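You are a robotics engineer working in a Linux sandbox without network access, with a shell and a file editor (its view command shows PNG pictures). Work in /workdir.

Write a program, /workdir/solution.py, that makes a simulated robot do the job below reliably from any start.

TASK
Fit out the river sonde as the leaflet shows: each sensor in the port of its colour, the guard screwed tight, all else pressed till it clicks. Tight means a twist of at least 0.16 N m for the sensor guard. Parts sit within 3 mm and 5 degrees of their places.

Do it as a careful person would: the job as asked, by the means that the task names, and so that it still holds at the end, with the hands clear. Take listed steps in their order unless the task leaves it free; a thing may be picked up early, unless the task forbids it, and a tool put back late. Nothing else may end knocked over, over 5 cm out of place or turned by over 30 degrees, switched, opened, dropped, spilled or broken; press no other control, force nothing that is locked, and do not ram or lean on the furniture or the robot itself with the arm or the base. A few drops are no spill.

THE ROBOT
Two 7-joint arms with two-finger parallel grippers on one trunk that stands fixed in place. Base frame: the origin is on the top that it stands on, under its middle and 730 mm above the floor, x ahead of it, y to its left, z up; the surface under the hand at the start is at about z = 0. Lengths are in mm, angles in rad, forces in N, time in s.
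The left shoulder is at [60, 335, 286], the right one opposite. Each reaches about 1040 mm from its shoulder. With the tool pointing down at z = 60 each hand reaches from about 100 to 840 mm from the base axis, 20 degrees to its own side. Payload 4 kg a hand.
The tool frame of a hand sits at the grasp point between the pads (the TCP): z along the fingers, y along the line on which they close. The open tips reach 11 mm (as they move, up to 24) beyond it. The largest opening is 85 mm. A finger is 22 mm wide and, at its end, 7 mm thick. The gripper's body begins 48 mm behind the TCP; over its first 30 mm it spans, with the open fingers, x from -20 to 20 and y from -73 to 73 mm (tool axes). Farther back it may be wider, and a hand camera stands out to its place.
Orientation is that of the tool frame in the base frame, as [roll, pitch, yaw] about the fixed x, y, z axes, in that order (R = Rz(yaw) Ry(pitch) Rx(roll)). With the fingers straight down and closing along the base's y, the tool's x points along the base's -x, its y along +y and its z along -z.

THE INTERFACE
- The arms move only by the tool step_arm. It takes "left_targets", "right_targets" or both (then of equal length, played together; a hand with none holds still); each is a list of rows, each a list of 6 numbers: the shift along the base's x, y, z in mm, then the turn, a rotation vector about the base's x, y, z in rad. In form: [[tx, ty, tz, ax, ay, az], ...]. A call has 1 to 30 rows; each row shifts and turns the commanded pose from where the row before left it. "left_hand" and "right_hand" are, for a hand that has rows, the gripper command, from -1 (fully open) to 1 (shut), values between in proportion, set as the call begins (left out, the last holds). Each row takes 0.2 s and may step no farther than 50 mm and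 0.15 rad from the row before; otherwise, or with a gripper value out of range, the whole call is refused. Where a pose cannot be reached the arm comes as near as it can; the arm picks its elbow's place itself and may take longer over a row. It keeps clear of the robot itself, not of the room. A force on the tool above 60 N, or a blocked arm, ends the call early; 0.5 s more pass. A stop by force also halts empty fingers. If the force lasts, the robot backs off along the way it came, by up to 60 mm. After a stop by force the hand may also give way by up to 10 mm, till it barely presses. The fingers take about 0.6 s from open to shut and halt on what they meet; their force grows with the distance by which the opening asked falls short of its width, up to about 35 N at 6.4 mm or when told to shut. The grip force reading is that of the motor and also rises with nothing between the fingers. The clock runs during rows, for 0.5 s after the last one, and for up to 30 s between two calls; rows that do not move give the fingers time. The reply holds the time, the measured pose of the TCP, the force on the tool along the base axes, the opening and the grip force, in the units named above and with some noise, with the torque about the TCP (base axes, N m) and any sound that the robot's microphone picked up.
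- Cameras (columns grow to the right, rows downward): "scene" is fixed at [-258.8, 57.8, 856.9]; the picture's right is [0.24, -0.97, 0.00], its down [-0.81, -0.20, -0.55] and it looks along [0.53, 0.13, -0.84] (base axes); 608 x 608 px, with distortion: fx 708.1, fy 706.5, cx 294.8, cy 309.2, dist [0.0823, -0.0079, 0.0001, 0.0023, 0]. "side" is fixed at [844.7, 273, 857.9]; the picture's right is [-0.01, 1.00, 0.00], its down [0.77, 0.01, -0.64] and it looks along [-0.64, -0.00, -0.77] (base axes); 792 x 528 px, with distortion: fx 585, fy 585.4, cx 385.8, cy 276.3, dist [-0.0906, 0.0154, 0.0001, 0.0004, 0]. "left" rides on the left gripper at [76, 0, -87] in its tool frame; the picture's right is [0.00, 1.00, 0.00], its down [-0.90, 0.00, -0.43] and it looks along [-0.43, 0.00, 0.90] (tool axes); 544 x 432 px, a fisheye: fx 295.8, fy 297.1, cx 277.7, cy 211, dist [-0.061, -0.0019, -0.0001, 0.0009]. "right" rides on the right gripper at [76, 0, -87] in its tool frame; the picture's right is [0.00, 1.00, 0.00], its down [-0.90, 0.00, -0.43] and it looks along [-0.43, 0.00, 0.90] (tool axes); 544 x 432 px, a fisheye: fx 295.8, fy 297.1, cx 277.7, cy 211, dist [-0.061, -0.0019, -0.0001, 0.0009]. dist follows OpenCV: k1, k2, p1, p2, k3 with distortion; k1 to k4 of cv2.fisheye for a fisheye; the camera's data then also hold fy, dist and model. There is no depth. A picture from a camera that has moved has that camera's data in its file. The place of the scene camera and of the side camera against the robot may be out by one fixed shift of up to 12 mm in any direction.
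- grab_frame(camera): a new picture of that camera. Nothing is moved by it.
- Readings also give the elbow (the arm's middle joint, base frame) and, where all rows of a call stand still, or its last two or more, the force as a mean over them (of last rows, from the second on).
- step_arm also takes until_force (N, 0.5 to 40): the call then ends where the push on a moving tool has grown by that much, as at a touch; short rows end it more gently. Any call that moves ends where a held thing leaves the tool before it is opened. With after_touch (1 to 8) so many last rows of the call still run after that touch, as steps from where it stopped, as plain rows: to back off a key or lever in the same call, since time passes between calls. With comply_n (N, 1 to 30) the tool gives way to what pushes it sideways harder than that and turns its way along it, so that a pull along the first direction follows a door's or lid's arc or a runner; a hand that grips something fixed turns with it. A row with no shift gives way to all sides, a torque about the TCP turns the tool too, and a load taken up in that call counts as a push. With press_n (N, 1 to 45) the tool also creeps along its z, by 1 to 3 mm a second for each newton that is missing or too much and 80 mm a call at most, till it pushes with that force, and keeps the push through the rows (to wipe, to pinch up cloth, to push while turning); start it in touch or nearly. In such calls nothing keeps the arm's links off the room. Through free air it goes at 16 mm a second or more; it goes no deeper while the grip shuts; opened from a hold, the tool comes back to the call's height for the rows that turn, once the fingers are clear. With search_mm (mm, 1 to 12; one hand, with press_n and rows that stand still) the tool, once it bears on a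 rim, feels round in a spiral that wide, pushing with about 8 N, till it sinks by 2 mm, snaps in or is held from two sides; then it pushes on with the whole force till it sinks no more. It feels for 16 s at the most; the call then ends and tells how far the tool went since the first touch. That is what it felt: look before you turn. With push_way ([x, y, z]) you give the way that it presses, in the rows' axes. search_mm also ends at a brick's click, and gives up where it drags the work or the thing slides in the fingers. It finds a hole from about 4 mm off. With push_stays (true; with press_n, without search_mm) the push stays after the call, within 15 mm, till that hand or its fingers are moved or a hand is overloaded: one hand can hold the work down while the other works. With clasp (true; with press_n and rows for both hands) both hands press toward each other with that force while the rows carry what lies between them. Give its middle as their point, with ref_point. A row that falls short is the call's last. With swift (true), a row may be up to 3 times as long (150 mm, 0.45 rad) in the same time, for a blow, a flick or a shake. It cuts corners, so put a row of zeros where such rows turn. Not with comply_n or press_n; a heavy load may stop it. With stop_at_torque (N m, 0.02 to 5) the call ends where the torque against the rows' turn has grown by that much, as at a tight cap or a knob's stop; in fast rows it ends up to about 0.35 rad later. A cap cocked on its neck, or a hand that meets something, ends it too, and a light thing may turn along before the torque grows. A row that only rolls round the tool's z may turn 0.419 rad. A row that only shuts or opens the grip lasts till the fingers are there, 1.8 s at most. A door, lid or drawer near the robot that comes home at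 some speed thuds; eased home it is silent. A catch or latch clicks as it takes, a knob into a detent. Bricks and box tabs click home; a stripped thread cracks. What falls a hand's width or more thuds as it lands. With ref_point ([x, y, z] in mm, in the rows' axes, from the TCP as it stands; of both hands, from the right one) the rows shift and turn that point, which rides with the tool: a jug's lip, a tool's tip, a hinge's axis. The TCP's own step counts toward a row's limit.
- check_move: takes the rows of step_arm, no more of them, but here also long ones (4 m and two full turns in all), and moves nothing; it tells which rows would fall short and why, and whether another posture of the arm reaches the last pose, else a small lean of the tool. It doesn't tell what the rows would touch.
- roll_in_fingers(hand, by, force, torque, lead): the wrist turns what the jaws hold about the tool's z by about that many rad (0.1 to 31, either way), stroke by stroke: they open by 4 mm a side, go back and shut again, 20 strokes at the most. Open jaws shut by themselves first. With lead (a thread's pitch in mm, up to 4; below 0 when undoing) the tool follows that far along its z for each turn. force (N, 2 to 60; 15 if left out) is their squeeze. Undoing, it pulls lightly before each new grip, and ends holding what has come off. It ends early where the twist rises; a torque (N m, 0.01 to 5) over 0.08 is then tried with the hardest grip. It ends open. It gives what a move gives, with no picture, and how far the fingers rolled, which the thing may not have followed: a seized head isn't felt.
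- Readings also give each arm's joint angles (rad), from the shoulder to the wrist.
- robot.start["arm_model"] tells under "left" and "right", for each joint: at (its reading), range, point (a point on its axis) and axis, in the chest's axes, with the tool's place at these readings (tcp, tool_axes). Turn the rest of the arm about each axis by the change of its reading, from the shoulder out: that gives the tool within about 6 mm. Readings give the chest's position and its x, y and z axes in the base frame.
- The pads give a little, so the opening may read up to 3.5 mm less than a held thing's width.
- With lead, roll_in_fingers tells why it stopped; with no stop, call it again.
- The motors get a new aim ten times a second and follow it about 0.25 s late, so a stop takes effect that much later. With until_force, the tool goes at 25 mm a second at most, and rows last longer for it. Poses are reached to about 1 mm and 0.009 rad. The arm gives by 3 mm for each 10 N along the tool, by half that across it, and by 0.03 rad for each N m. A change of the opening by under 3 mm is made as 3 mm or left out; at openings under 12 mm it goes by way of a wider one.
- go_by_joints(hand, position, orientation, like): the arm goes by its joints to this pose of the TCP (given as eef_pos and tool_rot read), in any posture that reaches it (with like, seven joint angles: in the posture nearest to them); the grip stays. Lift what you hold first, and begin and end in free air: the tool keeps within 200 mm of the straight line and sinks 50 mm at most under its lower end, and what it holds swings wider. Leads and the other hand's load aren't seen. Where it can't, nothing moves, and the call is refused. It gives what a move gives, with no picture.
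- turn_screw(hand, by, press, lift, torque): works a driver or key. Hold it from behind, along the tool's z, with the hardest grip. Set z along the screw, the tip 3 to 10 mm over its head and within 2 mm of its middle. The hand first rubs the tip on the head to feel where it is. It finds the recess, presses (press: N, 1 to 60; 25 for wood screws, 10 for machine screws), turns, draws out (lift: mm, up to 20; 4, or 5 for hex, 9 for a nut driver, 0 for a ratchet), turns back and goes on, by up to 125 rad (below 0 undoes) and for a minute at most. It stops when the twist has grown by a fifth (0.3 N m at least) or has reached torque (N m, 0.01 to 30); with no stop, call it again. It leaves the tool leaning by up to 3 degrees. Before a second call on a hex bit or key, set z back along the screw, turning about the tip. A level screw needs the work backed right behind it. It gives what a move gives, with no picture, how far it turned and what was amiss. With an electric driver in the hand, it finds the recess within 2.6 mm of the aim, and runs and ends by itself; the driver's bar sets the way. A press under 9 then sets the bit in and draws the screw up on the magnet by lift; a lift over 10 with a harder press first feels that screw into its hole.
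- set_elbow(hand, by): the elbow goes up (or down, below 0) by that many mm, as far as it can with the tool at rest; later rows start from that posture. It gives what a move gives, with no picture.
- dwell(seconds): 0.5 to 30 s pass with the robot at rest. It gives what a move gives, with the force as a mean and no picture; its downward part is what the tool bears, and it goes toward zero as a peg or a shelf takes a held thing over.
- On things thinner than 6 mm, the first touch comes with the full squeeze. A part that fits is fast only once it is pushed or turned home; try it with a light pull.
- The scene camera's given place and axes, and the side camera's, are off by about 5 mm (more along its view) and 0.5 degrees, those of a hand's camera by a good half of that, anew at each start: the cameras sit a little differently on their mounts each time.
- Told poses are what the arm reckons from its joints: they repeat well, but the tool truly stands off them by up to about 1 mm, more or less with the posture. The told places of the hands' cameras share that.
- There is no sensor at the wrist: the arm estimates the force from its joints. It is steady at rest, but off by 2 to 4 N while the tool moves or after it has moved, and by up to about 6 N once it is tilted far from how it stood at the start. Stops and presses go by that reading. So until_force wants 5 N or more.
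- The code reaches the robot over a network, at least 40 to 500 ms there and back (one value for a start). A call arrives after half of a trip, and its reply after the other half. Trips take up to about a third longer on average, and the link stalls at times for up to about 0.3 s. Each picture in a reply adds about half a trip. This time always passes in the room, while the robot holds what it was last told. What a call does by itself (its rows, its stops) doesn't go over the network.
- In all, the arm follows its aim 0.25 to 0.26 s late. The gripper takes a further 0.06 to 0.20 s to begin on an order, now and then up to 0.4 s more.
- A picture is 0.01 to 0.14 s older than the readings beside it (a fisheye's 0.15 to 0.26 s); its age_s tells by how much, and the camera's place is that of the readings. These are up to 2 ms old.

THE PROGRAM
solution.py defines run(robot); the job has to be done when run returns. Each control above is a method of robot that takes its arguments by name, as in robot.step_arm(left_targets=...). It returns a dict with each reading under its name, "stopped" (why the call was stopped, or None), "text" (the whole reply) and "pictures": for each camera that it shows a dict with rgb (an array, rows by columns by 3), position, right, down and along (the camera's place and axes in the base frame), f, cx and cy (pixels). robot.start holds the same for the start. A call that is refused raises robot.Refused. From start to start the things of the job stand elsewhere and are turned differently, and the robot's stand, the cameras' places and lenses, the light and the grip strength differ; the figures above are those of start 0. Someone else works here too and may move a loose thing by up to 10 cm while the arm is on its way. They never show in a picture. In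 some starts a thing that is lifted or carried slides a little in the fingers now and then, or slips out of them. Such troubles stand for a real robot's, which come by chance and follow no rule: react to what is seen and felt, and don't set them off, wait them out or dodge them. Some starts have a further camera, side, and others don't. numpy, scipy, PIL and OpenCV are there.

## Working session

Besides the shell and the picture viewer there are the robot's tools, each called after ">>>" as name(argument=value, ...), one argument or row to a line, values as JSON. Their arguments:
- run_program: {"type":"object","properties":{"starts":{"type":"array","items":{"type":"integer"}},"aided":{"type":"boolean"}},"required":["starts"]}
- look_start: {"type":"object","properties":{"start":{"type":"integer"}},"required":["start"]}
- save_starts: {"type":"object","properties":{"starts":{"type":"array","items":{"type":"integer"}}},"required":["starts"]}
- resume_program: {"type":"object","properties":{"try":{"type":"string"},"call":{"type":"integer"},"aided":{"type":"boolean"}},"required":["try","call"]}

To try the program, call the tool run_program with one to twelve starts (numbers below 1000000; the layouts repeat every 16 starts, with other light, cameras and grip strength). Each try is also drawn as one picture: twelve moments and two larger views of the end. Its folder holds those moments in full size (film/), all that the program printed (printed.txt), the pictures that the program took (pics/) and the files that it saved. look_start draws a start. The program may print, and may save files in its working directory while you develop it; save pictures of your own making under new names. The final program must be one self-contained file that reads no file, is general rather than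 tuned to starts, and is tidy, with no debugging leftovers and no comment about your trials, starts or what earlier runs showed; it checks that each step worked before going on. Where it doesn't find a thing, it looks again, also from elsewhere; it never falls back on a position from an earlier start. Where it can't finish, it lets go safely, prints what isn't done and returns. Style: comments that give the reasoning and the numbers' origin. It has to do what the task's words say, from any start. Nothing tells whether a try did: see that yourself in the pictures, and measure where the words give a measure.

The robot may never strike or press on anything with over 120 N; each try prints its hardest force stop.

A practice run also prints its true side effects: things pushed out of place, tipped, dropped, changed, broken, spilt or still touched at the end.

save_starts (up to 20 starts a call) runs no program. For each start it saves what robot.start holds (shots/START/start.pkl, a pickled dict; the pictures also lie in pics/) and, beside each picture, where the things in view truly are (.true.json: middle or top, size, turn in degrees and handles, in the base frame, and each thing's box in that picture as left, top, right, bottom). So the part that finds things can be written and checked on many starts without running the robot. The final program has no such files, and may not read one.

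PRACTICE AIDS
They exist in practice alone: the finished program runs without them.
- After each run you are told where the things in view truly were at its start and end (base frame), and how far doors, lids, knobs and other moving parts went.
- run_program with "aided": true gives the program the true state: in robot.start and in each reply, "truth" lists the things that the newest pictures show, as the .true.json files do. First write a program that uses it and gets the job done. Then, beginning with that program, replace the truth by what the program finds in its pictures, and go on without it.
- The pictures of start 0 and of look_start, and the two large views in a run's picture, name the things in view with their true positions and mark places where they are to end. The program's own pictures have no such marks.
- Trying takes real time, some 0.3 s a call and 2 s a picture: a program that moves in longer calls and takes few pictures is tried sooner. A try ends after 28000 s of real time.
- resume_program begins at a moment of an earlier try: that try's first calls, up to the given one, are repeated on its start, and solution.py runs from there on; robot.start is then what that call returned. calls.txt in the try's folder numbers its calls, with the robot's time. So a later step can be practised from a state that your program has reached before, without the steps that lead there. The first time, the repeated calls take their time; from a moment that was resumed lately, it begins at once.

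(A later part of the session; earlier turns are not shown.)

>>> run_program(
  starts=[1,3,4,6,10,13,14,15],
  aided=true,
)

```text
start 1: the program ran to its end; ended at 1610 s after 761 calls; force stops 0; side effects: none; picture: runs/031_start1/film.png
truly, at the start (base frame, mm): pH sensor middle [310.0, 187.0, 47.0], turned -68.0 degrees; conductivity sensor middle [280.0, 261.0, 47.0], turned -68.0 degrees; optical sensor middle [325.0, 150.0, 47.0], turned -68.0 degrees; turbidity sensor middle [295.0, 224.0, 47.0], turned -68.0 degrees; sensor wiper middle [347.0, 117.0, 58.0], turned -68.0 degrees; sensor guard middle [157.0, -95.0, 29.0], turned 34.0 degrees; steel sinker middle [374.0, -169.0, 13.0], turned 127.0 degrees; sonde leaflet middle [572.0, 60.0, 133.0], turned -91.0 degrees; sensor holder middle [310.0, 187.0, 19.0], turned -68.0 degrees
truly, at the end (base frame, mm): pH sensor middle [259.0, 41.0, 113.0], turned -9.0 degrees; conductivity sensor middle [259.0, 19.0, 113.0], turned -75.0 degrees; optical sensor middle [281.0, 19.0, 113.0], turned -135.0 degrees; turbidity sensor middle [281.0, 41.0, 113.0], turned -90.0 degrees; sensor wiper middle [348.0, 116.0, 58.0], turned -57.0 degrees; sensor guard middle [157.0, -95.0, 29.0], turned 34.0 degrees; steel sinker middle [374.0, -169.0, 13.0], turned 127.0 degrees; sensor holder middle [310.0, 187.0, 19.0], turned -68.0 degrees; sonde leaflet middle [572.0, 60.0, 133.0], turned -91.0 degrees
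Trouble: dropped green
Trouble: dropped wiper
Trouble: the wiper is nowhere to be seen
^^^^^^^^^^^
  File "solution.py", line 1296, in look_at
    arm.go_to_best([[tool] for tool in tools], extra + 4 * hidden, opening=85, hand=OPEN_HAND)
    ~~~~~~~~~~~~~~^^^^^^^^^^^^^^^^^^^^^^^^^^^^^^^^^^^^^^^^^^^^^^^^^^^^^^^^^^^^^^^^^^^^^^^^^^^^
  File "solution.py", line 1053, in go_to_best
    if np.isfinite(cost[k]) and self.travel(options[k], postures[k], opening, detour):
                                ~~~~~~~~~~~^^^^^^^^^^^^^^^^^^^^^^^^^^^^^^^^^^^^^^^^^^
  File "solution.py", line 1042, in travel
    reply = self.step(rows_along(*path) + STILL, opening=opening)
  File "solution.py", line 845, in step
    reply = self.call("step_arm", **{self.side + "_targets": part}, **options)
  File "solution.py", line 2086, in _counted
    if len(self.robot.log)>BOUND: raise _Over("too many calls")
                                  ^^^^^^^^^^^^^^^^^^^^^^^^^^^^^
<run_path>._Over: too many calls

start 3: the program ran to its end; ended at 1451 s after 760 calls; force stops 0; side effects: none; picture: runs/031_start3/film.png
truly, at the start (base frame, mm): pH sensor middle [312.0, 111.0, 47.0], turned -64.0 degrees; conductivity sensor middle [277.0, 183.0, 47.0], turned -64.0 degrees; optical sensor middle [330.0, 75.0, 47.0], turned -64.0 degrees; turbidity sensor middle [295.0, 147.0, 47.0], turned -64.0 degrees; sensor wiper middle [354.0, 43.0, 58.0], turned -64.0 degrees; sensor guard middle [294.0, -291.0, 29.0], turned -119.0 degrees; steel sinker middle [68.0, -160.0, 13.0], turned 168.0 degrees; sonde leaflet middle [498.0, -172.0, 133.0], turned -87.0 degrees; sensor holder middle [312.0, 111.0, 19.0], turned -64.0 degrees; seal packet middle [540.0, 340.0, 20.0], turned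 -86.0 degrees
truly, at the end (base frame, mm): pH sensor middle [209.0, -109.0, 113.0], turned -30.0 degrees; conductivity sensor middle [209.0, -131.0, 113.0], turned -174.0 degrees; optical sensor middle [231.0, -131.0, 113.0], turned -120.0 degrees; turbidity sensor middle [231.0, -109.0, 113.0], turned -90.0 degrees; sensor wiper middle [333.0, -42.0, 7.0], turned -65.0 degrees; sensor guard middle [294.0, -291.0, 29.0], turned -119.0 degrees; steel sinker middle [68.0, -160.0, 13.0], turned 168.0 degrees; sensor holder middle [312.0, 111.0, 19.0], turned -64.0 degrees; sonde leaflet middle [498.0, -172.0, 133.0], turned -87.0 degrees; seal packet middle [540.0, 340.0, 20.0], turned -86.0 degrees
Trouble: dropped green
Trouble: dropped wiper
Trouble: the wiper is not as it seemed
Trouble: the wiper is not as it seemed
Trouble: the wiper is nowhere to be seen
Trouble: the part slipped out of the right hand
Trouble: the wiper is not where it was
~~~^^^
  File "solution.py", line 2025, in run
    job.work()
    ~~~~~~~~^^
  File "solution.py", line 2018, in work
    self.attempt(name)
    ~~~~~~~~~~~~^^^^^^
  File "solution.py", line 1990, in attempt
    self.back_off(name)
    ~~~~~~~~~~~~~^^^^^^
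  File "solution.py", line 1952, in back_off
    arm.move(at_height(arm.pose[0], max(arm.pose[0][2], 290)), mm=15)
    ~~~~~~~~^^^^^^^^^^^^^^^^^^^^^^^^^^^^^^^^^^^^^^^^^^^^^^^^^^^^^^^^^
  File "solution.py", line 862, in move
    return self.step(rows or STILL, **options)
           ~~~~~~~~~^^^^^^^^^^^^^^^^^^^^^^^^^^
  File "solution.py", line 845, in step
    reply = self.call("step_arm", **{self.side + "_targets": part}, **options)
  File "solution.py", line 2086, in _counted
    if len(self.robot.log)>BOUND: raise _Over("too many calls")
                                  ^^^^^^^^^^^^^^^^^^^^^^^^^^^^^
<run_path>._Over: too many calls

start 4: the program ran to its end; ended at 1171 s after 563 calls; force stops 0; side effects: none; picture: runs/031_start4/film.png
truly, at the start (base frame, mm): pH sensor middle [239.0, 145.0, 47.0], turned -117.0 degrees; conductivity sensor middle [276.0, 217.0, 47.0], turned -117.0 degrees; optical sensor middle [221.0, 110.0, 47.0], turned -117.0 degrees; turbidity sensor middle [258.0, 181.0, 47.0], turned -117.0 degrees; sensor wiper middle [210.0, 71.0, 58.0], turned -117.0 degrees; sensor guard middle [220.0, -146.0, 29.0], turned 52.0 degrees; steel sinker middle [419.0, -123.0, 13.0], turned -40.0 degrees; sonde leaflet middle [583.0, 12.0, 133.0], turned -92.0 degrees; sensor holder middle [239.0, 145.0, 19.0], turned -117.0 degrees; seal packet middle [640.0, 540.0, 20.0], turned -86.0 degrees
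truly, at the end (base frame, mm): pH sensor middle [309.0, 91.0, 113.0], turned -46.0 degrees; conductivity sensor middle [309.0, 69.0, 113.0], turned 75.0 degrees; optical sensor middle [331.0, 69.0, 113.0], turned -106.0 degrees; turbidity sensor middle [331.0, 91.0, 113.0], turned -91.0 degrees; sensor wiper middle [327.0, 80.0, 124.0], turned -90.0 degrees; sensor guard middle [320.0, 80.0, 129.0], turned 60.0 degrees; steel sinker middle [320.0, 80.0, 195.0], turned -42.0 degrees; sensor holder middle [239.0, 145.0, 19.0], turned -117.0 degrees; sonde leaflet middle [583.0, 12.0, 133.0], turned -92.0 degrees
Trouble: dropped green
Trouble: dropped wiper
Trouble: the wiper is not where it was
Trouble: the wiper is not where it was
Trouble: dropped sinker
The sonde is fitted out.

start 6: the program ran to its end; ended at 1369 s after 701 calls; force stops 0; side effects: none; picture: runs/031_start6/film.png
truly, at the start (base frame, mm): pH sensor middle [489.0, 184.0, 47.0], turned -157.0 degrees; conductivity sensor middle [563.0, 215.0, 47.0], turned -157.0 degrees; optical sensor middle [452.0, 168.0, 47.0], turned -157.0 degrees; turbidity sensor middle [526.0, 199.0, 47.0], turned -157.0 degrees; sensor wiper middle [419.0, 145.0, 58.0], turned -157.0 degrees; sensor guard middle [262.0, -18.0, 29.0], turned -148.0 degrees; steel sinker middle [130.0, 156.0, 13.0], turned -123.0 degrees; sonde leaflet middle [436.0, -134.0, 133.0], turned -138.0 degrees; sensor holder middle [489.0, 184.0, 19.0], turned -157.0 degrees
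truly, at the end (base frame, mm): pH sensor middle [283.0, 129.0, 113.0], turned 104.0 degrees; conductivity sensor middle [267.0, 113.0, 113.0], turned 57.0 degrees; optical sensor middle [283.0, 98.0, 113.0], turned -151.0 degrees; turbidity sensor middle [298.0, 113.0, 113.0], turned -136.0 degrees; sensor wiper middle [288.0, 108.0, 124.0], turned -136.0 degrees; sensor guard middle [283.0, 113.0, 129.0], turned 61.0 degrees; steel sinker middle [283.0, 113.0, 195.0], turned -13.0 degrees; sonde leaflet middle [436.0, -134.0, 133.0], turned -138.0 degrees; sensor holder middle [489.0, 183.0, 19.0], turned -157.0 degrees
Trouble: dropped green
Trouble: the fingers met something on their way to the green sensor
Trouble: dropped wiper
Trouble: dropped sinker
The sonde is fitted out.

start 10: the program ran to its end; ended at 1037 s after 516 calls; force stops 0; side effects: none; picture: runs/031_start10/film.png
truly, at the start (base frame, mm): pH sensor middle [304.0, 349.0, 47.0], turned -123.0 degrees; conductivity sensor middle [348.0, 416.0, 47.0], turned -123.0 degrees; optical sensor middle [283.0, 315.0, 47.0], turned -123.0 degrees; turbidity sensor middle [326.0, 383.0, 47.0], turned -123.0 degrees; sensor wiper middle [268.0, 277.0, 58.0], turned -123.0 degrees; sensor guard middle [191.0, 36.0, 29.0], turned -31.0 degrees; steel sinker middle [294.0, -250.0, 13.0], turned -57.0 degrees; sonde leaflet middle [500.0, 58.0, 133.0], turned -93.0 degrees; seal packet middle [590.0, 590.0, 20.0], turned -86.0 degrees; sensor holder middle [304.0, 349.0, 19.0], turned -123.0 degrees
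truly, at the end (base frame, mm): pH sensor middle [259.0, 141.0, 113.0], turned 152.0 degrees; conductivity sensor middle [259.0, 119.0, 113.0], turned -101.0 degrees; optical sensor middle [281.0, 119.0, 113.0], turned -133.0 degrees; turbidity sensor middle [281.0, 141.0, 113.0], turned 107.0 degrees; sensor wiper middle [277.0, 130.0, 124.0], turned -92.0 degrees; sensor guard middle [270.0, 130.0, 129.0], turned -75.0 degrees; steel sinker middle [270.0, 130.0, 195.0], turned -22.0 degrees; sonde leaflet middle [500.0, 58.0, 133.0], turned -93.0 degrees; sensor holder middle [305.0, 349.0, 19.0], turned -123.0 degrees
Trouble: dropped green
Trouble: dropped wiper
Trouble: dropped sinker
The sonde is fitted out.

start 13: the program ran to its end; ended at 1313 s after 631 calls; force stops 0; side effects: none; picture: runs/031_start13/film.png
truly, at the start (base frame, mm): pH sensor middle [221.0, 171.0, 47.0], turned -110.0 degrees; conductivity sensor middle [248.0, 246.0, 47.0], turned -110.0 degrees; optical sensor middle [208.0, 133.0, 47.0], turned -110.0 degrees; turbidity sensor middle [235.0, 209.0, 47.0], turned -110.0 degrees; sensor wiper middle [202.0, 93.0, 58.0], turned -110.0 degrees; sensor guard middle [419.0, 59.0, 29.0], turned 76.0 degrees; steel sinker middle [436.0, -135.0, 13.0], turned -36.0 degrees; sonde leaflet middle [604.0, 139.0, 133.0], turned -91.0 degrees; sensor holder middle [221.0, 171.0, 19.0], turned -110.0 degrees; seal packet middle [640.0, 540.0, 20.0], turned -86.0 degrees
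truly, at the end (base frame, mm): pH sensor middle [309.0, 91.0, 113.0], turned 163.0 degrees; conductivity sensor middle [309.0, 69.0, 113.0], turned 107.0 degrees; optical sensor middle [331.0, 69.0, 113.0], turned -151.0 degrees; turbidity sensor middle [331.0, 91.0, 113.0], turned -92.0 degrees; sensor wiper middle [327.0, 80.0, 124.0], turned -89.0 degrees; sensor guard middle [320.0, 80.0, 129.0], turned 92.0 degrees; steel sinker middle [320.0, 80.0, 195.0], turned -56.0 degrees; sensor holder middle [221.0, 171.0, 19.0], turned -110.0 degrees; sonde leaflet middle [604.0, 139.0, 133.0], turned -91.0 degrees
Trouble: dropped green
Trouble: dropped wiper
Trouble: the part slipped out of the left hand
The sonde is fitted out.

start 14: the program ran to its end; ended at 1506 s after 697 calls; force stops 0; side effects: none; picture: runs/031_start14/film.png
truly, at the start (base frame, mm): pH sensor middle [152.0, 170.0, 47.0], turned -75.0 degrees; conductivity sensor middle [131.0, 247.0, 47.0], turned -75.0 degrees; optical sensor middle [162.0, 131.0, 47.0], turned -75.0 degrees; turbidity sensor middle [142.0, 208.0, 47.0], turned -75.0 degrees; sensor wiper middle [180.0, 95.0, 58.0], turned -75.0 degrees; sensor guard middle [171.0, -177.0, 29.0], turned 131.0 degrees; steel sinker middle [311.0, -166.0, 13.0], turned 154.0 degrees; sonde leaflet middle [485.0, -78.0, 133.0], turned -85.0 degrees; seal packet middle [540.0, 440.0, 20.0], turned -86.0 degrees; sensor holder middle [152.0, 170.0, 19.0], turned -75.0 degrees
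truly, at the end (base frame, mm): pH sensor middle [209.0, -9.0, 113.0], turned -27.0 degrees; conductivity sensor middle [209.0, -31.0, 113.0], turned 158.0 degrees; optical sensor middle [231.0, -31.0, 113.0], turned -119.0 degrees; turbidity sensor middle [231.0, -9.0, 113.0], turned -103.0 degrees; sensor wiper middle [227.0, -20.0, 124.0], turned -91.0 degrees; sensor guard middle [220.0, -20.0, 129.0], turned 13.0 degrees; steel sinker middle [220.0, -20.0, 195.0], turned 127.0 degrees; sonde leaflet middle [485.0, -78.0, 133.0], turned -85.0 degrees; sensor holder middle [152.0, 170.0, 19.0], turned -75.0 degrees
Trouble: dropped green
Trouble: the part slipped out of the right hand
Trouble: neither arm can take the green sensor
Trouble: dropped wiper
Trouble: the wiper is not where it was
Trouble: the wiper is not where it was
Trouble: dropped sinker
The sonde is fitted out.

start 15: the program ran to its end; ended at 1186 s after 551 calls; force stops 0; side effects: none; picture: runs/031_start15/film.png
truly, at the start (base frame, mm): pH sensor middle [337.0, 231.0, 47.0], turned -85.0 degrees; conductivity sensor middle [330.0, 311.0, 47.0], turned -85.0 degrees; optical sensor middle [341.0, 191.0, 47.0], turned -85.0 degrees; turbidity sensor middle [334.0, 271.0, 47.0], turned -85.0 degrees; sensor wiper middle [353.0, 152.0, 58.0], turned -85.0 degrees; sensor guard middle [133.0, 59.0, 29.0], turned 10.0 degrees; steel sinker middle [178.0, -205.0, 13.0], turned 77.0 degrees; sonde leaflet middle [525.0, 37.0, 133.0], turned -95.0 degrees; sensor holder middle [337.0, 231.0, 19.0], turned -85.0 degrees; seal packet middle [590.0, 490.0, 20.0], turned -86.0 degrees
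truly, at the end (base frame, mm): pH sensor middle [259.0, 41.0, 113.0], turned -16.0 degrees; conductivity sensor middle [259.0, 19.0, 113.0], turned -99.0 degrees; optical sensor middle [281.0, 19.0, 113.0], turned -133.0 degrees; turbidity sensor middle [281.0, 41.0, 113.0], turned -91.0 degrees; sensor wiper middle [277.0, 30.0, 124.0], turned -91.0 degrees; sensor guard middle [270.0, 30.0, 129.0], turned -75.0 degrees; steel sinker middle [270.0, 30.0, 195.0], turned 10.0 degrees; sonde leaflet middle [525.0, 37.0, 133.0], turned -95.0 degrees; sensor holder middle [338.0, 231.0, 19.0], turned -85.0 degrees
Trouble: dropped green
Trouble: dropped wiper
Trouble: dropped sinker
Trouble: the part slipped out of the left hand
The sonde is fitted out.
```

```bash
cd /workdir/runs; awk '/drop wiper/{f=1} f' 031_start1/notes.txt | cut -c1-170 | head -50; echo; awk '/drop wiper/{f=1} f' 031_start3/notes.txt | grep -v stock | cut -c1-170 | head -90
```

```text
253 drop wiper 3 15 [334. 104. 300.]
253 Trouble: dropped wiper
268 stock holder 0.79 [310. 187.   0.]
268 stock guard 0.63 [ 119. -115.   29.]
268 stock sinker 0.44 [ 372. -169.    0.]
268 far wiper 0.6 [251.  12.  32.]
281 near wiper 0.18 [249.6  10.7   9.6] [-0.5   0.86 -0.08]
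281 far wiper 0.63 [291.  50.  49.]
293 near wiper 0.16 [293.9  21.1  72.9] [ 0.84  0.48 -0.26]
293 far wiper 0.57 [155. -68.  65.]
305 near wiper 0.22 [181.5 -50.1  28.5] [0.77 0.56 0.3 ]
305 truth wiper [([348.0, 116.0, 58.0], -57.0, 4)]
318 stock holder 0.83 [312. 187.   0.]
318 stock guard 0.67 [ 115. -126.   29.]
318 stock sinker 0.67 [ 372. -169.    0.]
318 far wiper 0.62 [153. -82.  50.]
331 near wiper 0.23 [162.6 -70.1  37.8] [-0.41 -0.91 -0.  ]
331 far wiper 0.59 [208. -24.  34.]
346 near wiper 0.22 [190.5 -45.6  23.4] [ 0.79  0.47 -0.4 ]
346 far wiper 0.58 [284.  61.  17.]
358 near wiper 0.15 [285.4  81.2  44.6] [-0.24  0.62  0.74]
358 truth wiper [([348.0, 116.0, 58.0], -57.0, 4)]
373 stock holder 0.83 [312. 187.   0.]
373 stock guard 0.51 [ 127. -144.   29.]
373 stock sinker 0.79 [ 372. -169.    0.]
373 far wiper 0.58 [ 173. -100.   30.]
385 near wiper 0.26 [ 155.7 -101.4   43.3] [-0.85 -0.45 -0.29]
385 far wiper 0.57 [256. -43.  28.]
397 near wiper 0.2 [277.5 -10.4  13.6] [0.82 0.58 0.04]
397 far wiper 0.48 [286. -18.  51.]
409 near wiper 0.18 [281.1  -3.   19.5] [ 0.77  0.63 -0.09]
409 truth wiper [([348.0, 116.0, 58.0], -57.0, 4)]
426 stock holder 0.84 [310. 187.   0.]
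426 stock guard 0.43 [ 109. -119.   29.]
426 stock sinker 0.7 [ 372. -169.    0.]
426 far wiper 0.61 [340. 113.  63.]
439 near wiper 0.6 [342.8 111.9  57.1] [0. 0. 1.]
439 far wiper 0.55 [256.  64.  13.]
452 near wiper 0.15 [267.5  50.   31. ] [-0.4   0.81 -0.43]
452 far wiper 0.49 [290.  81. 131.]
464 near wiper 0.25 [304.9 103.3 121. ] [ 0.9   0.1  -0.42]
464 truth wiper [([348.0, 116.0, 58.0], -57.0, 4)]
477 stock holder 0.83 [310. 187.   0.]
477 stock guard 0.49 [ 117. -115.   29.]
477 stock sinker 0.71 [ 372. -169.    0.]
477 far wiper 0.62 [282.  65.  15.]
488 near wiper 0.2 [285.4  82.2  45. ] [-0.19  0.63  0.75]
488 far wiper 0.62 [281.   1.  18.]
500 near wiper 0.25 [295.9 -10.3  37.1] [ 0.38  0.81 -0.43]
500 far wiper 0.6 [325.  58.   9.]

239 drop wiper 13 24 [275. -72. 299.]
239 Trouble: dropped wiper
253 far wiper 0.9 [316. -44.  11.]
267 near wiper 0.68 [316.3 -44.   14.7] [0.9  0.38 0.22]
267 truth wiper [([318.0, -44.0, 7.0], -67.0, 78)]
271 sight wiper 1 0.64 [270.2 -63.2   3.5]
274 close wiper left 0.26 True 0.0 8.0
274 Trouble: the wiper is not as it seemed
289 far wiper 0.94 [313. -46.  10.]
303 near wiper 0.65 [315.8 -44.3  14.5] [0.9  0.38 0.21]
303 truth wiper [([318.0, -44.0, 7.0], -67.0, 78)]
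307 sight wiper 1 0.57 [270.1 -63.1   3.5]
310 close wiper left 0.29 True 0.2 8.0
310 Trouble: the wiper is not as it seemed
326 far wiper 0.58 [ 242. -137.   45.]
341 near wiper 0.18 [ 233.6 -151.5   13.6] [0.68 0.73 0.04]
341 far wiper 0.53 [334.  12.  28.]
354 near wiper 0.3 [317.4 -16.6  43.7] [ 0.8  -0.32 -0.51]
354 far wiper 0.46 [221. -98.  27.]
366 near wiper 0.19 [213.8 -87.6   3.2] [-0.92  0.38 -0.06]
366 truth wiper [([318.0, -44.0, 7.0], -67.0, 78)]
379 far wiper 0.59 [ 233. -152.   18.]
391 near wiper 0.23 [ 232.9 -154.8   19.8] [ 0.64  0.77 -0.08]
391 far wiper 0.55 [204. -90.  26.]
403 near wiper 0.26 [203.6 -79.8  32.4] [0.51 0.6  0.62]
403 far wiper 0.54 [335.  16.  19.]
416 near wiper 0.39 [331.3  10.   19.6] [ 0.56 -0.82  0.1 ]
416 truth wiper [([318.0, -44.0, 7.0], -67.0, 78)]
429 far wiper 0.49 [ 291. -306.   26.]
441 near wiper 0.21 [ 295.3 -317.5   13.6] [0.18 0.96 0.2 ]
441 far wiper 0.47 [ 209. -152.    9.]
455 near wiper 0.19 [ 241.4 -147.    14.1] [-0.83 -0.54 -0.15]
455 far wiper 0.42 [ 345. -260.   37.]
470 near wiper 0.19 [ 313.7 -270.3    5.2] [-0.83 -0.54  0.13]
470 truth wiper [([318.0, -44.0, 7.0], -67.0, 78)]
486 far wiper 0.53 [335.  15.  20.]
499 near wiper 0.22 [313.7 -15.   48.3] [ 0.85 -0.3  -0.43]
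499 far wiper 0.45 [389.   4.  17.]
512 near wiper 0.22 [364.   14.7  32.9] [-0.21 -0.97 -0.1 ]
512 far wiper 0.45 [368.  11.  27.]
524 near wiper 0.24 [364.6  12.   16.5] [-0.22 -0.93  0.29]
524 truth wiper [([318.0, -44.0, 7.0], -67.0, 78)]
536 far wiper 0.61 [ 227. -157.    5.]
551 near wiper 0.18 [ 241.1 -153.1   22.2] [ 0.48  0.83 -0.29]
551 far wiper 0.53 [230. -90.  10.]
563 near wiper 0.25 [254.7 -74.1  13.6] [-0.77 -0.64  0.04]
563 far wiper 0.5 [ 163. -146.   16.]
577 near wiper 0.18 [ 168.4 -141.1   44.4] [ 0.93  0.32 -0.2 ]
577 truth wiper [([318.0, -44.0, 7.0], -67.0, 78)]
590 far wiper 0.56 [ 242. -143.   86.]
604 near wiper 0.25 [ 251.2 -157.5   70.4] [-0.82  0.57 -0.05]
604 far wiper 0.55 [ 211. -158.    3.]
616 near wiper 0.14 [ 232.4 -143.4    4. ] [ 0.68  0.73 -0.08]
616 far wiper 0.55 [215. -90.   5.]
627 near wiper 0.23 [194.9 -75.2  13.6] [ 0.76 -0.64  0.04]
627 truth wiper [([318.0, -44.0, 7.0], -67.0, 78)]
627 Trouble: the wiper is nowhere to be seen
642 far wiper 0.98 [312. -46.  13.]
654 near wiper 0.57 [312.7 -45.9  13.8] [0.9  0.38 0.22]
654 truth wiper [([318.0, -44.0, 7.0], -67.0, 78)]
658 sight wiper 1 0.6 [270.3 -64.1   2.6]
661 close wiper right 0.47 True 1.03 8.0
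667 Trouble: the part slipped out of the right hand
680 far wiper 0.95 [314. -50.  12.]
694 near wiper 0.48 [311.4 -50.2  13.6] [0.89 0.4  0.21]
694 far wiper 0.58 [ 236. -141.   40.]
707 near wiper 0.22 [ 233.8 -157.2   24.4] [ 0.77  0.64 -0.01]
707 far wiper 0.56 [337.   6.  26.]
719 near wiper 0.28 [309.2 -28.2  42.1] [ 0.92 -0.07 -0.4 ]
719 truth wiper [([318.0, -48.0, 7.0], -65.0, 78)]
732 far wiper 0.92 [313. -50.  13.]
746 near wiper 0.51 [311.2 -50.7  13.1] [0.89 0.4  0.21]
746 truth wiper [([318.0, -48.0, 7.0], -65.0, 78)]
753 drag wiper right [300. -56.  41.] [336. -39.  41.] [ 0.  0. -1.] [300.1 -55.3  39.3]
759 sight wiper 1 0.41 [303.2 -61.2   3.6]
759 Trouble: the wiper is not where it was
```

```bash
cd /workdir/dev; cat logs.py lastpics.py; cat t32.py
```

```text
import pickle,glob,numpy as np,cv2
def load(run): return pickle.load(open(f'/workdir/runs/{run}/log.pkl','rb'))
def pics(log):
    "(index, camera, picture, reply with the last readings)"
    out=[];rd={}
    for i,(n,k,r) in enumerate(log):
        rd.update({a:b for a,b in r.items() if a!='pictures'})
        if n=='grab_frame': out.append((i,k['camera'],r['pictures'][k['camera']],dict(rd)))
    return out
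def sheet(ims,cols,path,scale=1):
    h=max(i.shape[0] for i in ims);w=max(i.shape[1] for i in ims)
    ims=[np.pad(i,((0,h-i.shape[0]),(0,w-i.shape[1]),(0,0))) for i in ims]
    while len(ims)%cols: ims.append(ims[0]*0)
    im=np.vstack([np.hstack(ims[k:k+cols]) for k in range(0,len(ims),cols)])
    if scale!=1: im=cv2.resize(im,None,fx=scale,fy=scale,interpolation=cv2.INTER_AREA if scale<1 else cv2.INTER_CUBIC)
    cv2.imwrite(path,im[...,::-1])
def survey(n): return load(glob.glob(f'/workdir/runs/01[12]_start{n}')[0].split('/')[-1])
def show(log,a=0,b=None,name=None):
    for i,(n,k,r) in list(enumerate(log))[a:b]:
        if n in('check_move','start'): continue
        s=k.get('hand') or k.get('camera') or ('left' if 'left_targets' in k else 'right')
        if n=='grab_frame': print(i,'look',s); continue
        o={a:(round(v,2) if isinstance(v,float) else v) for a,v in k.items() if 'targets' not in a and a not in('hand','like','position','orientation')}
        t=k.get(s+'_targets'); d=(len(t),np.sum(t,0).round(1)[:3].tolist()) if t else n
        tr=[(x['centre'],x['yaw'],x['tilt']) for x in r.get('truth',[]) if name and name in x['name'] and 'holder' not in x['name']]
        print(i,s[0],d,o or '','->',r.get('refused') or (r.get('t'),r[s+'_eef_pos'],'F',r[s+'_wrist_force'],'w',r[s+'_opening']),r.get('heard') or '',(r.get('stopped') or '')[:70],tr or '')
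import sys; sys.path.insert(0,'/workdir/dev')
from logs import *
L=load(sys.argv[1]);want=list(map(int,sys.argv[2:]))
P={i:r['pictures'][k['camera']]['rgb'] for i,(n,k,r) in enumerate(L) if n=='grab_frame' and 'pictures' in r}
print(list(P))
if want: sheet([P[min(P,key=lambda j:abs(j-i))] for i in want],3,'/workdir/dev/o.png')
"close search for fallen rods on recorded views"
from off import *
import re,pickle,os
def cases(run):
    out=[]
    try: N=[l.split(None,3) for l in open(f'/workdir/runs/{run}/notes.txt')]
    except OSError: return out
    K=[k for k,l in enumerate(N) if len(l)>2 and l[1]=='near' and l[2] in S.COLOURS+('wiper',) and N[k-1][1]=='far']
    if not K or os.path.getsize(f'/workdir/runs/{run}/log.pkl')>3e8: return out
    keep=lambda i:any(int(N[k-1][0])<i<=int(N[k][0]) for k in K)
    if int(run[:3])<26: L,V,_=prepared(run,keep)
    else:
        B=prepared('024_'+run[4:],lambda i:False)[1];L=load(run);V=views(L,{v.arm.side:v.arm for v in B},keep)
    seen=set()
    for k in K:
        l=N[k];name=l[2];W=[v for v in V if int(N[k-1][0])<v.i<=int(l[0])]
        mid=np.array(re.search(r'\[(.*?)\]',N[k-1][3]).group(1).split(),float)
        t=[v.truth[name] for v in W if name in v.truth][:1]
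        if not t or np.linalg.norm(mid-t[0]['centre'])>40: continue
        key=(name,tuple(np.round(mid/6)))
        if key in seen: continue
        seen.add(key)
        for v in W: v.rd=v.raw=None
        pickle.dump((run,l[0],name,W,mid,t[0]),open(f'/tmp/c32/{run}_{int(l[0]):04d}.pkl','wb'))
def one(f):
    run,i,name,W,mid,t=pickle.load(open(f,'rb'));P=S.PARTS[name]
    s=0;sh,q=S.fit_fallen(W,name,(mid-P.length/2*S.UP,np.eye(3)),[S.Job.seat(None,W[0].arm,name,0.)])
    e=np.linalg.norm(S.along_part(q,P.length/2)-t['centre'])
    return f"{run} {i} {name} tilt {t['tilt']} score {s:.2f} share {sh:.2f} err {e:.1f} {S.along_part(q,P.length/2).round(1)} {q[1][:,2].round(2)}"+('' if e<4 else 'BAD' if sh>.6 else 'miss')
if __name__=='__main__':
    os.makedirs('/tmp/c32',exist_ok=True)
    for run in sys.argv[1:]: cases(run.rstrip('/').split('/')[-1])
    from multiprocessing import Pool
    with Pool(2) as p:
        for r in p.imap(one,sorted(glob.glob('/tmp/c32/*'))): print(r,flush=True)
```

```bash
cd /workdir/dev; export OMP_NUM_THREADS=1; ls -la ../runs/031_start3/log.pkl; python3 lastpics.py 031_start3 267 271 274 310 658 661 | cut -c1-100
```

```text
-rw-r--r-- 1 agent agent 111285361 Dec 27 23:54 ../runs/031_start3/log.pkl
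[6, 8, 14, 18, 22, 26, 33, 37, 41, 45, 49, 52, 64, 75, 78, 86, 97, 100, 114, 129, 132, 151, 156, 161
```

View /workdir/dev/o.png

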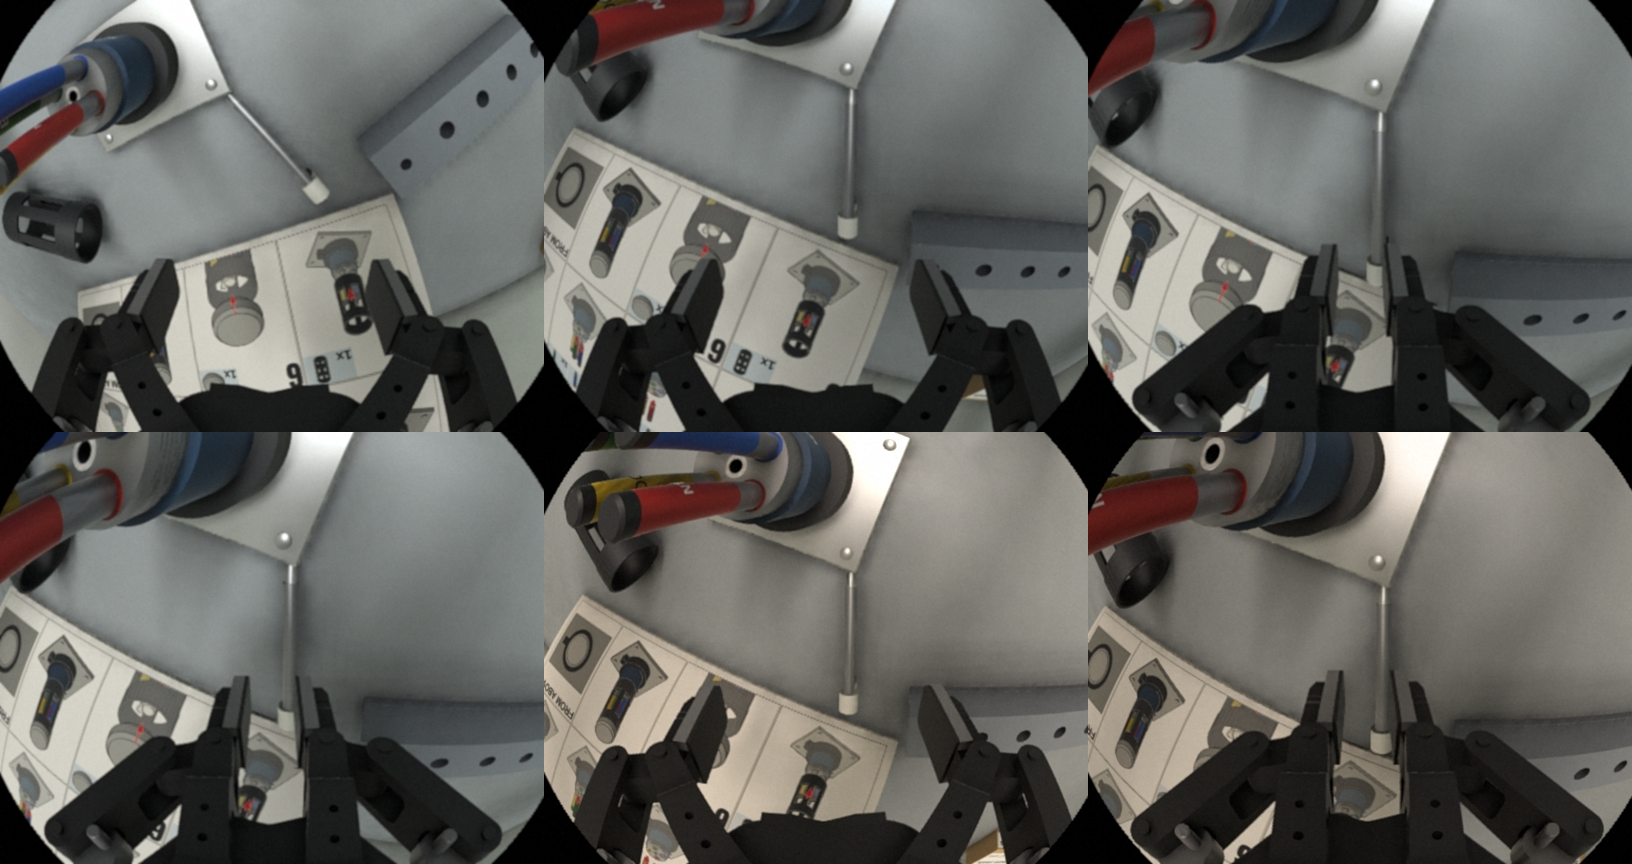

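```bash
cd /workdir/runs; for s in 4 14 6 13 15 10; do echo == $s; awk '/drop green/{f=1} f' 031_start$s/notes.txt | grep -v -E "stock|roll|tight|touch|push| hold | guard " | cut -c1-130 | head -60; done
```

```text
== 4
157 drop green 23 48 [277. 144. 301.]
157 Trouble: dropped green
174 far green 0.97 [389. 129.  10.]
187 near green 0.95 [389.3 129.   10.2] [-0.94  0.29  0.16]
187 truth green [([389.0, 129.0, 11.0], 40.0, 81)]
191 sight green 1 0.92 [426.5 117.3   3.8]
194 close green left 0.86 True 0.0 12.0
210 sight green 1 0.9 [351.6  92.3 210.9]
213 close green right 0.9 True 0.17 12.0
241 sight wiper 1 0.9 [203.4  76.2   7. ]
245 sight wiper 1 0.87 [203.3  75.3   7.1]
248 close wiper right 0.9 True 0.0 14.0
260 drop wiper 17 19 [320.  79. 289.]
260 Trouble: dropped wiper
266 sight wiper 1 0.46 [338.5  60.9  73. ]
266 Trouble: the wiper is not where it was
281 far wiper 0.9 [361.  35.  14.]
293 near wiper 0.66 [362.4  35.9  13.6] [ 0.61  0.79 -0.05]
293 truth wiper [([367.0, 32.0, 10.0], -29.0, 93)]
298 sight wiper 1 0.55 [330.5  -4.3  16.2]
301 close wiper right 0.45 False 1.2 8.0
306 spots [[405.0, 212.0], [405.0, 260.0], [405.0, 356.0], [357.0, 308.0]] [0.82 0.63 0.45 0.45 0.27 0.38] [2.6 3.2 3.5 3.8 4.4 4.
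319 sight wiper 1 0.47 [407.4 261.6   3.6]
319 Trouble: the wiper is not where it was
336 far wiper 0.91 [403. 213.   4.]
349 near wiper 0.59 [403.5 211.4   5.6] [ 0.   -1.    0.04]
349 truth wiper [([398.0, 210.0, 4.0], 168.0, 88)]
354 sight wiper 1 0.59 [410.1 261.8   3.6]
358 sight wiper 1 0.55 [410.4 262.2   3.6]
361 close wiper left 0.59 True 0.4 8.0
377 sight wiper 1 0.69 [428.3 -90.8 209.9]
383 sight wiper 1 0.9 [429.2 -91.9 209.9]
386 close wiper right 0.92 True 0.0 14.0
423 press wiper 0.9 True
478 sight sinker 1 0.97 [ 418.9 -122.8    0. ]
481 close sinker left 0.9 True 0.0 58.0
494 drop sinker 12 37 [ 414. -112.  300.]
494 Trouble: dropped sinker
508 far sinker 0.73 [427. -98.  12.]
521 near sinker 0.98 [426.9 -98.3  12.5] [0. 0. 1.]
521 truth sinker [([427.0, -99.0, 13.0], -41.0, 0)]
525 sight sinker 1 0.97 [427.1 -98.4   0. ]
528 close sinker left 0.84 True 0.0 58.0
561 press sinker -1.0 True
563 The sonde is fitted out.
== 14
134 drop green 18 83 [152. 204. 341.]
134 Trouble: dropped green
152 far green 0.92 [88. 15.  7.]
162 near green 0.99 [88.8 15.2  6. ] [0.3  0.95 0.  ]
162 truth green [([88.0, 15.0, 6.0], -16.0, 90)]
170 sight green 1 1.0 [ 76.6 -25.    6. ]
173 close green right 0.94 False 3.33 12.0
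182 spots [[304.0, 256.0], [256.0, 256.0], [352.0, 304.0], [256.0, 208.0]] [0.64 0.56 0.29 0.   0.   0.58] [2.3 3.3 4.  5.6 6.7 7.
184 Trouble: the part slipped out of the right hand
199 far green 0.9 [355. 235.   0.]
217 near green 0.95 [353.7 234.8   6. ] [ 0.98 -0.2   0.  ]
217 truth green [([354.0, 235.0, 6.0], -102.0, 90)]
224 sight green 1 0.98 [314.7 243.    6. ]
227 close green right 0.96 True 0.0 12.0
242 Trouble: neither arm can take the green sensor
255 far green 0.98 [353. 146.   5.]
273 near green 0.99 [355.  145.3   6. ] [-0.02  1.    0.  ]
273 truth green [([355.0, 146.0, 6.0], 1.0, 90)]
277 sight green 1 0.98 [356.2 105.5   6. ]
280 close green left 1.0 False 1.0 12.0
285 spots [[400.0, 256.0], [352.0, 256.0], [400.0, 304.0], [304.0, 256.0]] [0.67 0.68 0.42 0.05 0.18 0.32] [1.6 2.4 3.4 5.3 5.9 8.
298 sight green 1 0.96 [367.4 233.9   6. ]
301 close green left 0.88 True 0.0 12.0
318 sight green 1 0.85 [350.4 -88.9 300.5]
321 close green right 0.92 True 0.17 12.0
347 sight wiper 1 0.95 [170.9  92.5   7. ]
350 close wiper right 0.85 True 0.0 14.0
361 drop wiper 8 16 [210.  18. 300.]
361 Trouble: dropped wiper
375 far wiper 0.95 [205.  81.   4.]
389 near wiper 0.64 [205.4  80.5   5.6] [0.83 0.56 0.04]
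389 truth wiper [([202.0, 87.0, 4.0], -44.0, 88)]
393 sight wiper 1 0.6 [163.5  52.5   3.6]
396 close wiper right 0.5 True 0.4 8.0
414 sight wiper 1 0.82 [350.8  89.1 209.8]
420 sight wiper 1 0.56 [333.7  94.9 209.8]
424 sight wiper 1 0.36 [330.9  93.7 209.8]
429 Trouble: the wiper is not where it was
444 sight wiper 1 0.66 [164.3  51.    3.6]
447 close wiper right 0.55 True 0.4 8.0
460 sight wiper 1 0.92 [351.6  89.1 211. ]
466 sight wiper 1 0.28 [335.5  93.  211. ]
470 Trouble: the wiper is not where it was
486 sight wiper 1 0.55 [164.5  50.7   3.6]
489 close wiper right 0.47 True 0.4 8.0
503 sight wiper 1 0.82 [348.8  -1.2 208.7]
510 sight wiper 1 0.82 [349.6  -2.3 208.7]
513 close wiper left 0.85 True 0.0 14.0
565 press wiper 0.2 True
615 sight sinker 1 0.94 [ 310.8 -165.8    0. ]
618 close sinker left 0.9 True 0.0 58.0
628 drop sinker 2 31 [ 310. -165.  198.]
628 Trouble: dropped sinker
646 far sinker 0.76 [ 317. -151.   13.]
659 near sinker 0.96 [ 316.8 -152.4   12.5] [0. 0. 1.]
659 truth sinker [([317.0, -153.0, 13.0], 157.0, 0)]
663 sight sinker 1 0.84 [ 317.3 -152.6    0. ]
666 close sinker right 0.86 True 0.3 58.0
695 press sinker 0.0 True
697 The sonde is fitted out.
== 6
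152 drop green 9 38 [519. 186. 299.]
152 Trouble: dropped green
166 far green 0.92 [562. 173.   2.]
178 near green 0.99 [561. 171.   6.] [0.98 0.21 0.  ]
178 truth green [([562.0, 171.0, 6.0], -78.0, 90)]
182 sight green 1 0.84 [522.  163.4   6. ]
185 close green left 0.88 False 1.2 12.0
191 Trouble: the fingers met something on their way to the green sensor
205 far green 0.94 [563. 172.   4.]
217 near green 0.98 [560.9 171.    6. ] [0.98 0.21 0.  ]
217 truth green [([562.0, 171.0, 6.0], -78.0, 90)]
221 sight green 1 0.96 [522.  162.4   6. ]
224 close green left 0.9 False 2.43 12.0
233 spots [[463.0, 342.0], [511.0, 342.0], [607.0, 342.0], [607.0, 390.0]] [0.5  0.65 0.36 0.44 0.28 0.26] [1.9 2.4 2.7 2.9 3.2 3.
245 sight green 1 0.98 [441.6 308.3   6. ]
248 close green left 0.98 True 0.0 12.0
261 sight green 1 0.77 [350.5  91.3 211.4]
264 close green right 0.8 True 0.17 12.0
297 press green 0.1 True
302 sight wiper 1 0.87 [416.9 153.3   7. ]
306 sight wiper 1 0.92 [416.7 152.9   7.1]
309 close wiper right 0.92 True 0.0 14.0
319 drop wiper 6 19 [373. 138. 300.]
319 Trouble: dropped wiper
336 far wiper 0.83 [352.  61.   7.]
349 near wiper 0.54 [350.3  63.2   5.6] [-0.09 -1.    0.04]
349 truth wiper [([346.0, 64.0, 4.0], 160.0, 88)]
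353 sight wiper 1 0.52 [352.1 114.    3.6]
356 close wiper left 0.53 True 0.0 8.0
368 sight wiper 1 0.74 [430.5 -90.1 210.1]
374 sight wiper 1 0.85 [430.2 -90.3 210.1]
377 close wiper right 0.85 True 0.0 14.0
549 sight sinker 1 0.97 [129.9 156.4   0. ]
552 close sinker right 0.95 True 0.0 58.0
565 drop sinker 25 36 [254. 128. 300.]
565 Trouble: dropped sinker
582 far sinker 0.16 [61. -5. 20.]
582 truth sinker [([-11.0, 187.0, 13.0], -13.0, 0)]
594 far sinker 0.24 [ 54. -11.  13.]
594 truth sinker [([-11.0, 187.0, 13.0], -13.0, 0)]
610 far sinker 0.18 [379.  -7. 124.]
610 truth sinker [([-11.0, 187.0, 13.0], -13.0, 0)]
624 far sinker 0.17 [437. 171.  22.]
624 truth sinker [([-11.0, 187.0, 13.0], -13.0, 0)]
637 far sinker 0.23 [527.  60.  12.]
637 truth sinker [([-11.0, 187.0, 13.0], -13.0, 0)]
649 far sinker 0.74 [-10. 185.  16.]
663 near sinker 0.96 [-11.2 186.9  12.5] [0. 0. 1.]
663 truth sinker [([-11.0, 187.0, 13.0], -13.0, 0)]
668 sight sinker 1 0.73 [-11.3 186.8  -0. ]
671 close sinker left 0.87 True 0.6 58.0
699 press sinker -0.1 True
701 The sonde is fitted out.
== 13
169 drop green 20 26 [304.  64. 287.]
169 Trouble: dropped green
184 far green 0.92 [286.  23.  14.]
197 near green 0.85 [285.4  24.3  14. ] [ 0.34 -0.94  0.  ]
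197 truth green [([286.0, 24.0, 14.0], -160.0, 90)]
201 sight green 1 0.86 [272.3  62.   14. ]
204 close green right 0.84 False 1.2 12.0
210 spots [[308.0, -124.0], [212.0, -76.0], [260.0, -76.0], [260.0, -124.0]] [0.55 0.42 0.46 0.34 0.57 0.33] [2.2 2.8 3.  3.2 3.5 
226 sight green 1 0.94 [ 268.9 -124.8    6. ]
229 close green left 0.94 True 0.0 12.0
244 sight green 1 0.74 [350.3  89.7 208.4]
247 close green right 0.7 True 0.17 12.0
279 sight wiper 1 0.85 [193.6  95.5   7. ]
282 close wiper right 0.92 True 0.0 14.0
293 drop wiper 11 19 [289.  88. 301.]
293 Trouble: dropped wiper
308 far wiper 0.77 [198.  57.   7.]
322 near wiper 0.57 [199.   57.7   5.6] [-0.82 -0.57  0.04]
322 truth wiper [([194.0, 64.0, 4.0], 114.0, 88)]
326 sight wiper 1 0.5 [240.3  86.6   3.6]
329 close wiper right 0.53 True 0.4 8.0
344 sight wiper 1 0.85 [428.5  93.5 210.7]
348 sight wiper 1 0.59 [433.6  91.5 210.7]
352 sight wiper 1 0.82 [429.5  94.2 210.7]
356 sight wiper 1 0.85 [430.7  92.8 210.7]
359 close wiper left 0.67 True 0.0 14.0
543 sight sinker 1 0.9 [ 437.5 -134.7    0. ]
546 close sinker left 0.83 True 0.0 58.0
555 Trouble: the part slipped out of the left hand
569 far sinker 0.8 [ 476. -167.   18.]
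586 near sinker 0.93 [ 474.8 -168.6   12.5] [0. 0. 1.]
586 truth sinker [([475.0, -168.0, 13.0], -29.0, 0)]
590 sight sinker 1 0.9 [ 475.  -168.8    0. ]
593 close sinker right 0.86 True 0.0 58.0
629 press sinker -0.3 True
631 The sonde is fitted out.
== 15
143 drop green 26 36 [260.  47. 300.]
143 Trouble: dropped green
158 far green 0.99 [228. 150.   5.]
172 near green 0.93 [227.6 149.2   6. ] [-0.96 -0.29  0.  ]
172 truth green [([227.0, 149.0, 6.0], -73.0, 90)]
179 sight green 1 0.88 [266.1 161.6   6. ]
182 close green right 0.88 True 0.0 12.0
199 sight green 1 0.9 [350.2  88.9 210. ]
202 close green left 0.92 True 0.17 12.0
230 sight wiper 1 0.87 [342.9 153.6   7. ]
234 sight wiper 1 0.92 [343.  152.8   7.1]
237 close wiper left 0.85 True 0.0 14.0
247 drop wiper 12 19 [286.  48. 300.]
247 Trouble: dropped wiper
261 far wiper 0.89 [341.  88.   9.]
276 near wiper 0.64 [342.5  88.4  11.7] [ 0.99  0.08 -0.07]
276 truth wiper [([344.0, 82.0, 9.0], -70.0, 94)]
281 sight wiper 1 0.74 [291.7  84.3  15.2]
284 close wiper left 0.53 True 0.0 8.0
301 sight wiper 1 0.72 [349.4  -0.6 209.8]
308 sight wiper 1 1.0 [350.4  -2.3 209.8]
311 close wiper right 0.92 True 0.0 14.0
392 sight sinker 1 0.95 [ 177.4 -204.1    0. ]
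395 close sinker left 0.97 True 0.0 58.0
409 drop sinker 32 42 [267.  -0. 301.]
409 Trouble: dropped sinker
423 far sinker 0.82 [106. -93.  16.]
436 near sinker 0.9 [103.2 -94.   12.5] [-0. -0. -1.]
436 truth sinker [([104.0, -94.0, 13.0], 73.0, 180)]
440 sight sinker 1 0.97 [103.1 -93.8  25. ]
443 close sinker left 0.79 True 0.4 58.0
452 spots [[258.0, -126.0], [210.0, -174.0], [258.0, -174.0], [162.0, -222.0]] [0.66 0.56 0.58 0.01 0.28 0.08 0.2  0.06 0.   0.59 
 0.   0.1 ] [ 1.5  1.9  2.4  3.7  3.9  4.5  4.9  5.4  6.4  7.2  7.9  8.6  9.1  9.8
 10.1 10.2]
454 Trouble: the part slipped out of the left hand
470 far sinker 0.66 [ 148. -121.   20.]
482 near sinker 0.89 [ 151.  -123.7   12.5] [-0. -0. -1.]
482 truth sinker [([151.0, -124.0, 13.0], 96.0, 180)]
488 sight sinker 1 0.84 [ 150.6 -123.5   25. ]
491 close sinker left 0.81 True 0.0 58.0
498 spots [[258.0, -174.0], [258.0, -126.0], [210.0, -222.0], [258.0, -222.0]] [0.69 0.73 0.52 0.55 0.03 0.02 0.15 0.05 0.11 0.92 
 0.07 0.15] [ 1.4  1.9  2.4  3.   4.   4.4  4.8  5.2  5.6  7.   7.4  7.8  8.5  9.
  9.8 10.2]
521 sight sinker 1 0.98 [ 254.5 -126.7    0. ]
524 close sinker left 0.98 True 0.0 58.0
549 press sinker -0.3 True
551 The sonde is fitted out.
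== 10
169 drop green 48 72 [317. 183. 299.]
169 Trouble: dropped green
183 far green 0.98 [312. 240.   8.]
196 near green 0.95 [311.2 238.5   6. ] [-0.36  0.93  0.  ]
196 truth green [([311.0, 239.0, 6.0], -159.0, 90)]
203 sight green 1 1.0 [325.6 201.6   6. ]
206 close green right 0.92 True 0.0 12.0
220 sight green 1 0.9 [270.6  89.4 209.5]
223 close green left 0.89 True 0.17 12.0
257 sight wiper 1 0.97 [260.8 282.4   7. ]
260 close wiper right 0.92 True 0.0 14.0
269 drop wiper 0 20 [264. 281. 278.]
269 Trouble: dropped wiper
275 sight wiper 1 0.82 [263.3 282.9   7.1]
279 sight wiper 1 0.74 [264.3 284.7   7.1]
283 sight wiper 1 0.87 [263.9 282.6   7.1]
287 sight wiper 1 0.82 [264.4 284.4   7.1]
290 close wiper right 0.79 True 0.0 14.0
379 press wiper 0.0 True
436 sight sinker 1 0.97 [ 294.4 -250.1    0. ]
439 close sinker left 0.97 True 0.0 58.0
449 drop sinker 35 49 [303.  56. 300.]
449 Trouble: dropped sinker
464 far sinker 0.85 [308.  32.  16.]
476 near sinker 0.93 [307.2  32.8  12.5] [0. 0. 1.]
476 truth sinker [([308.0, 33.0, 13.0], -37.0, 0)]
480 sight sinker 1 0.94 [307.5  32.7   0. ]
483 close sinker left 0.95 True 0.3 58.0
514 press sinker -0.1 True
516 The sonde is fitted out.
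```

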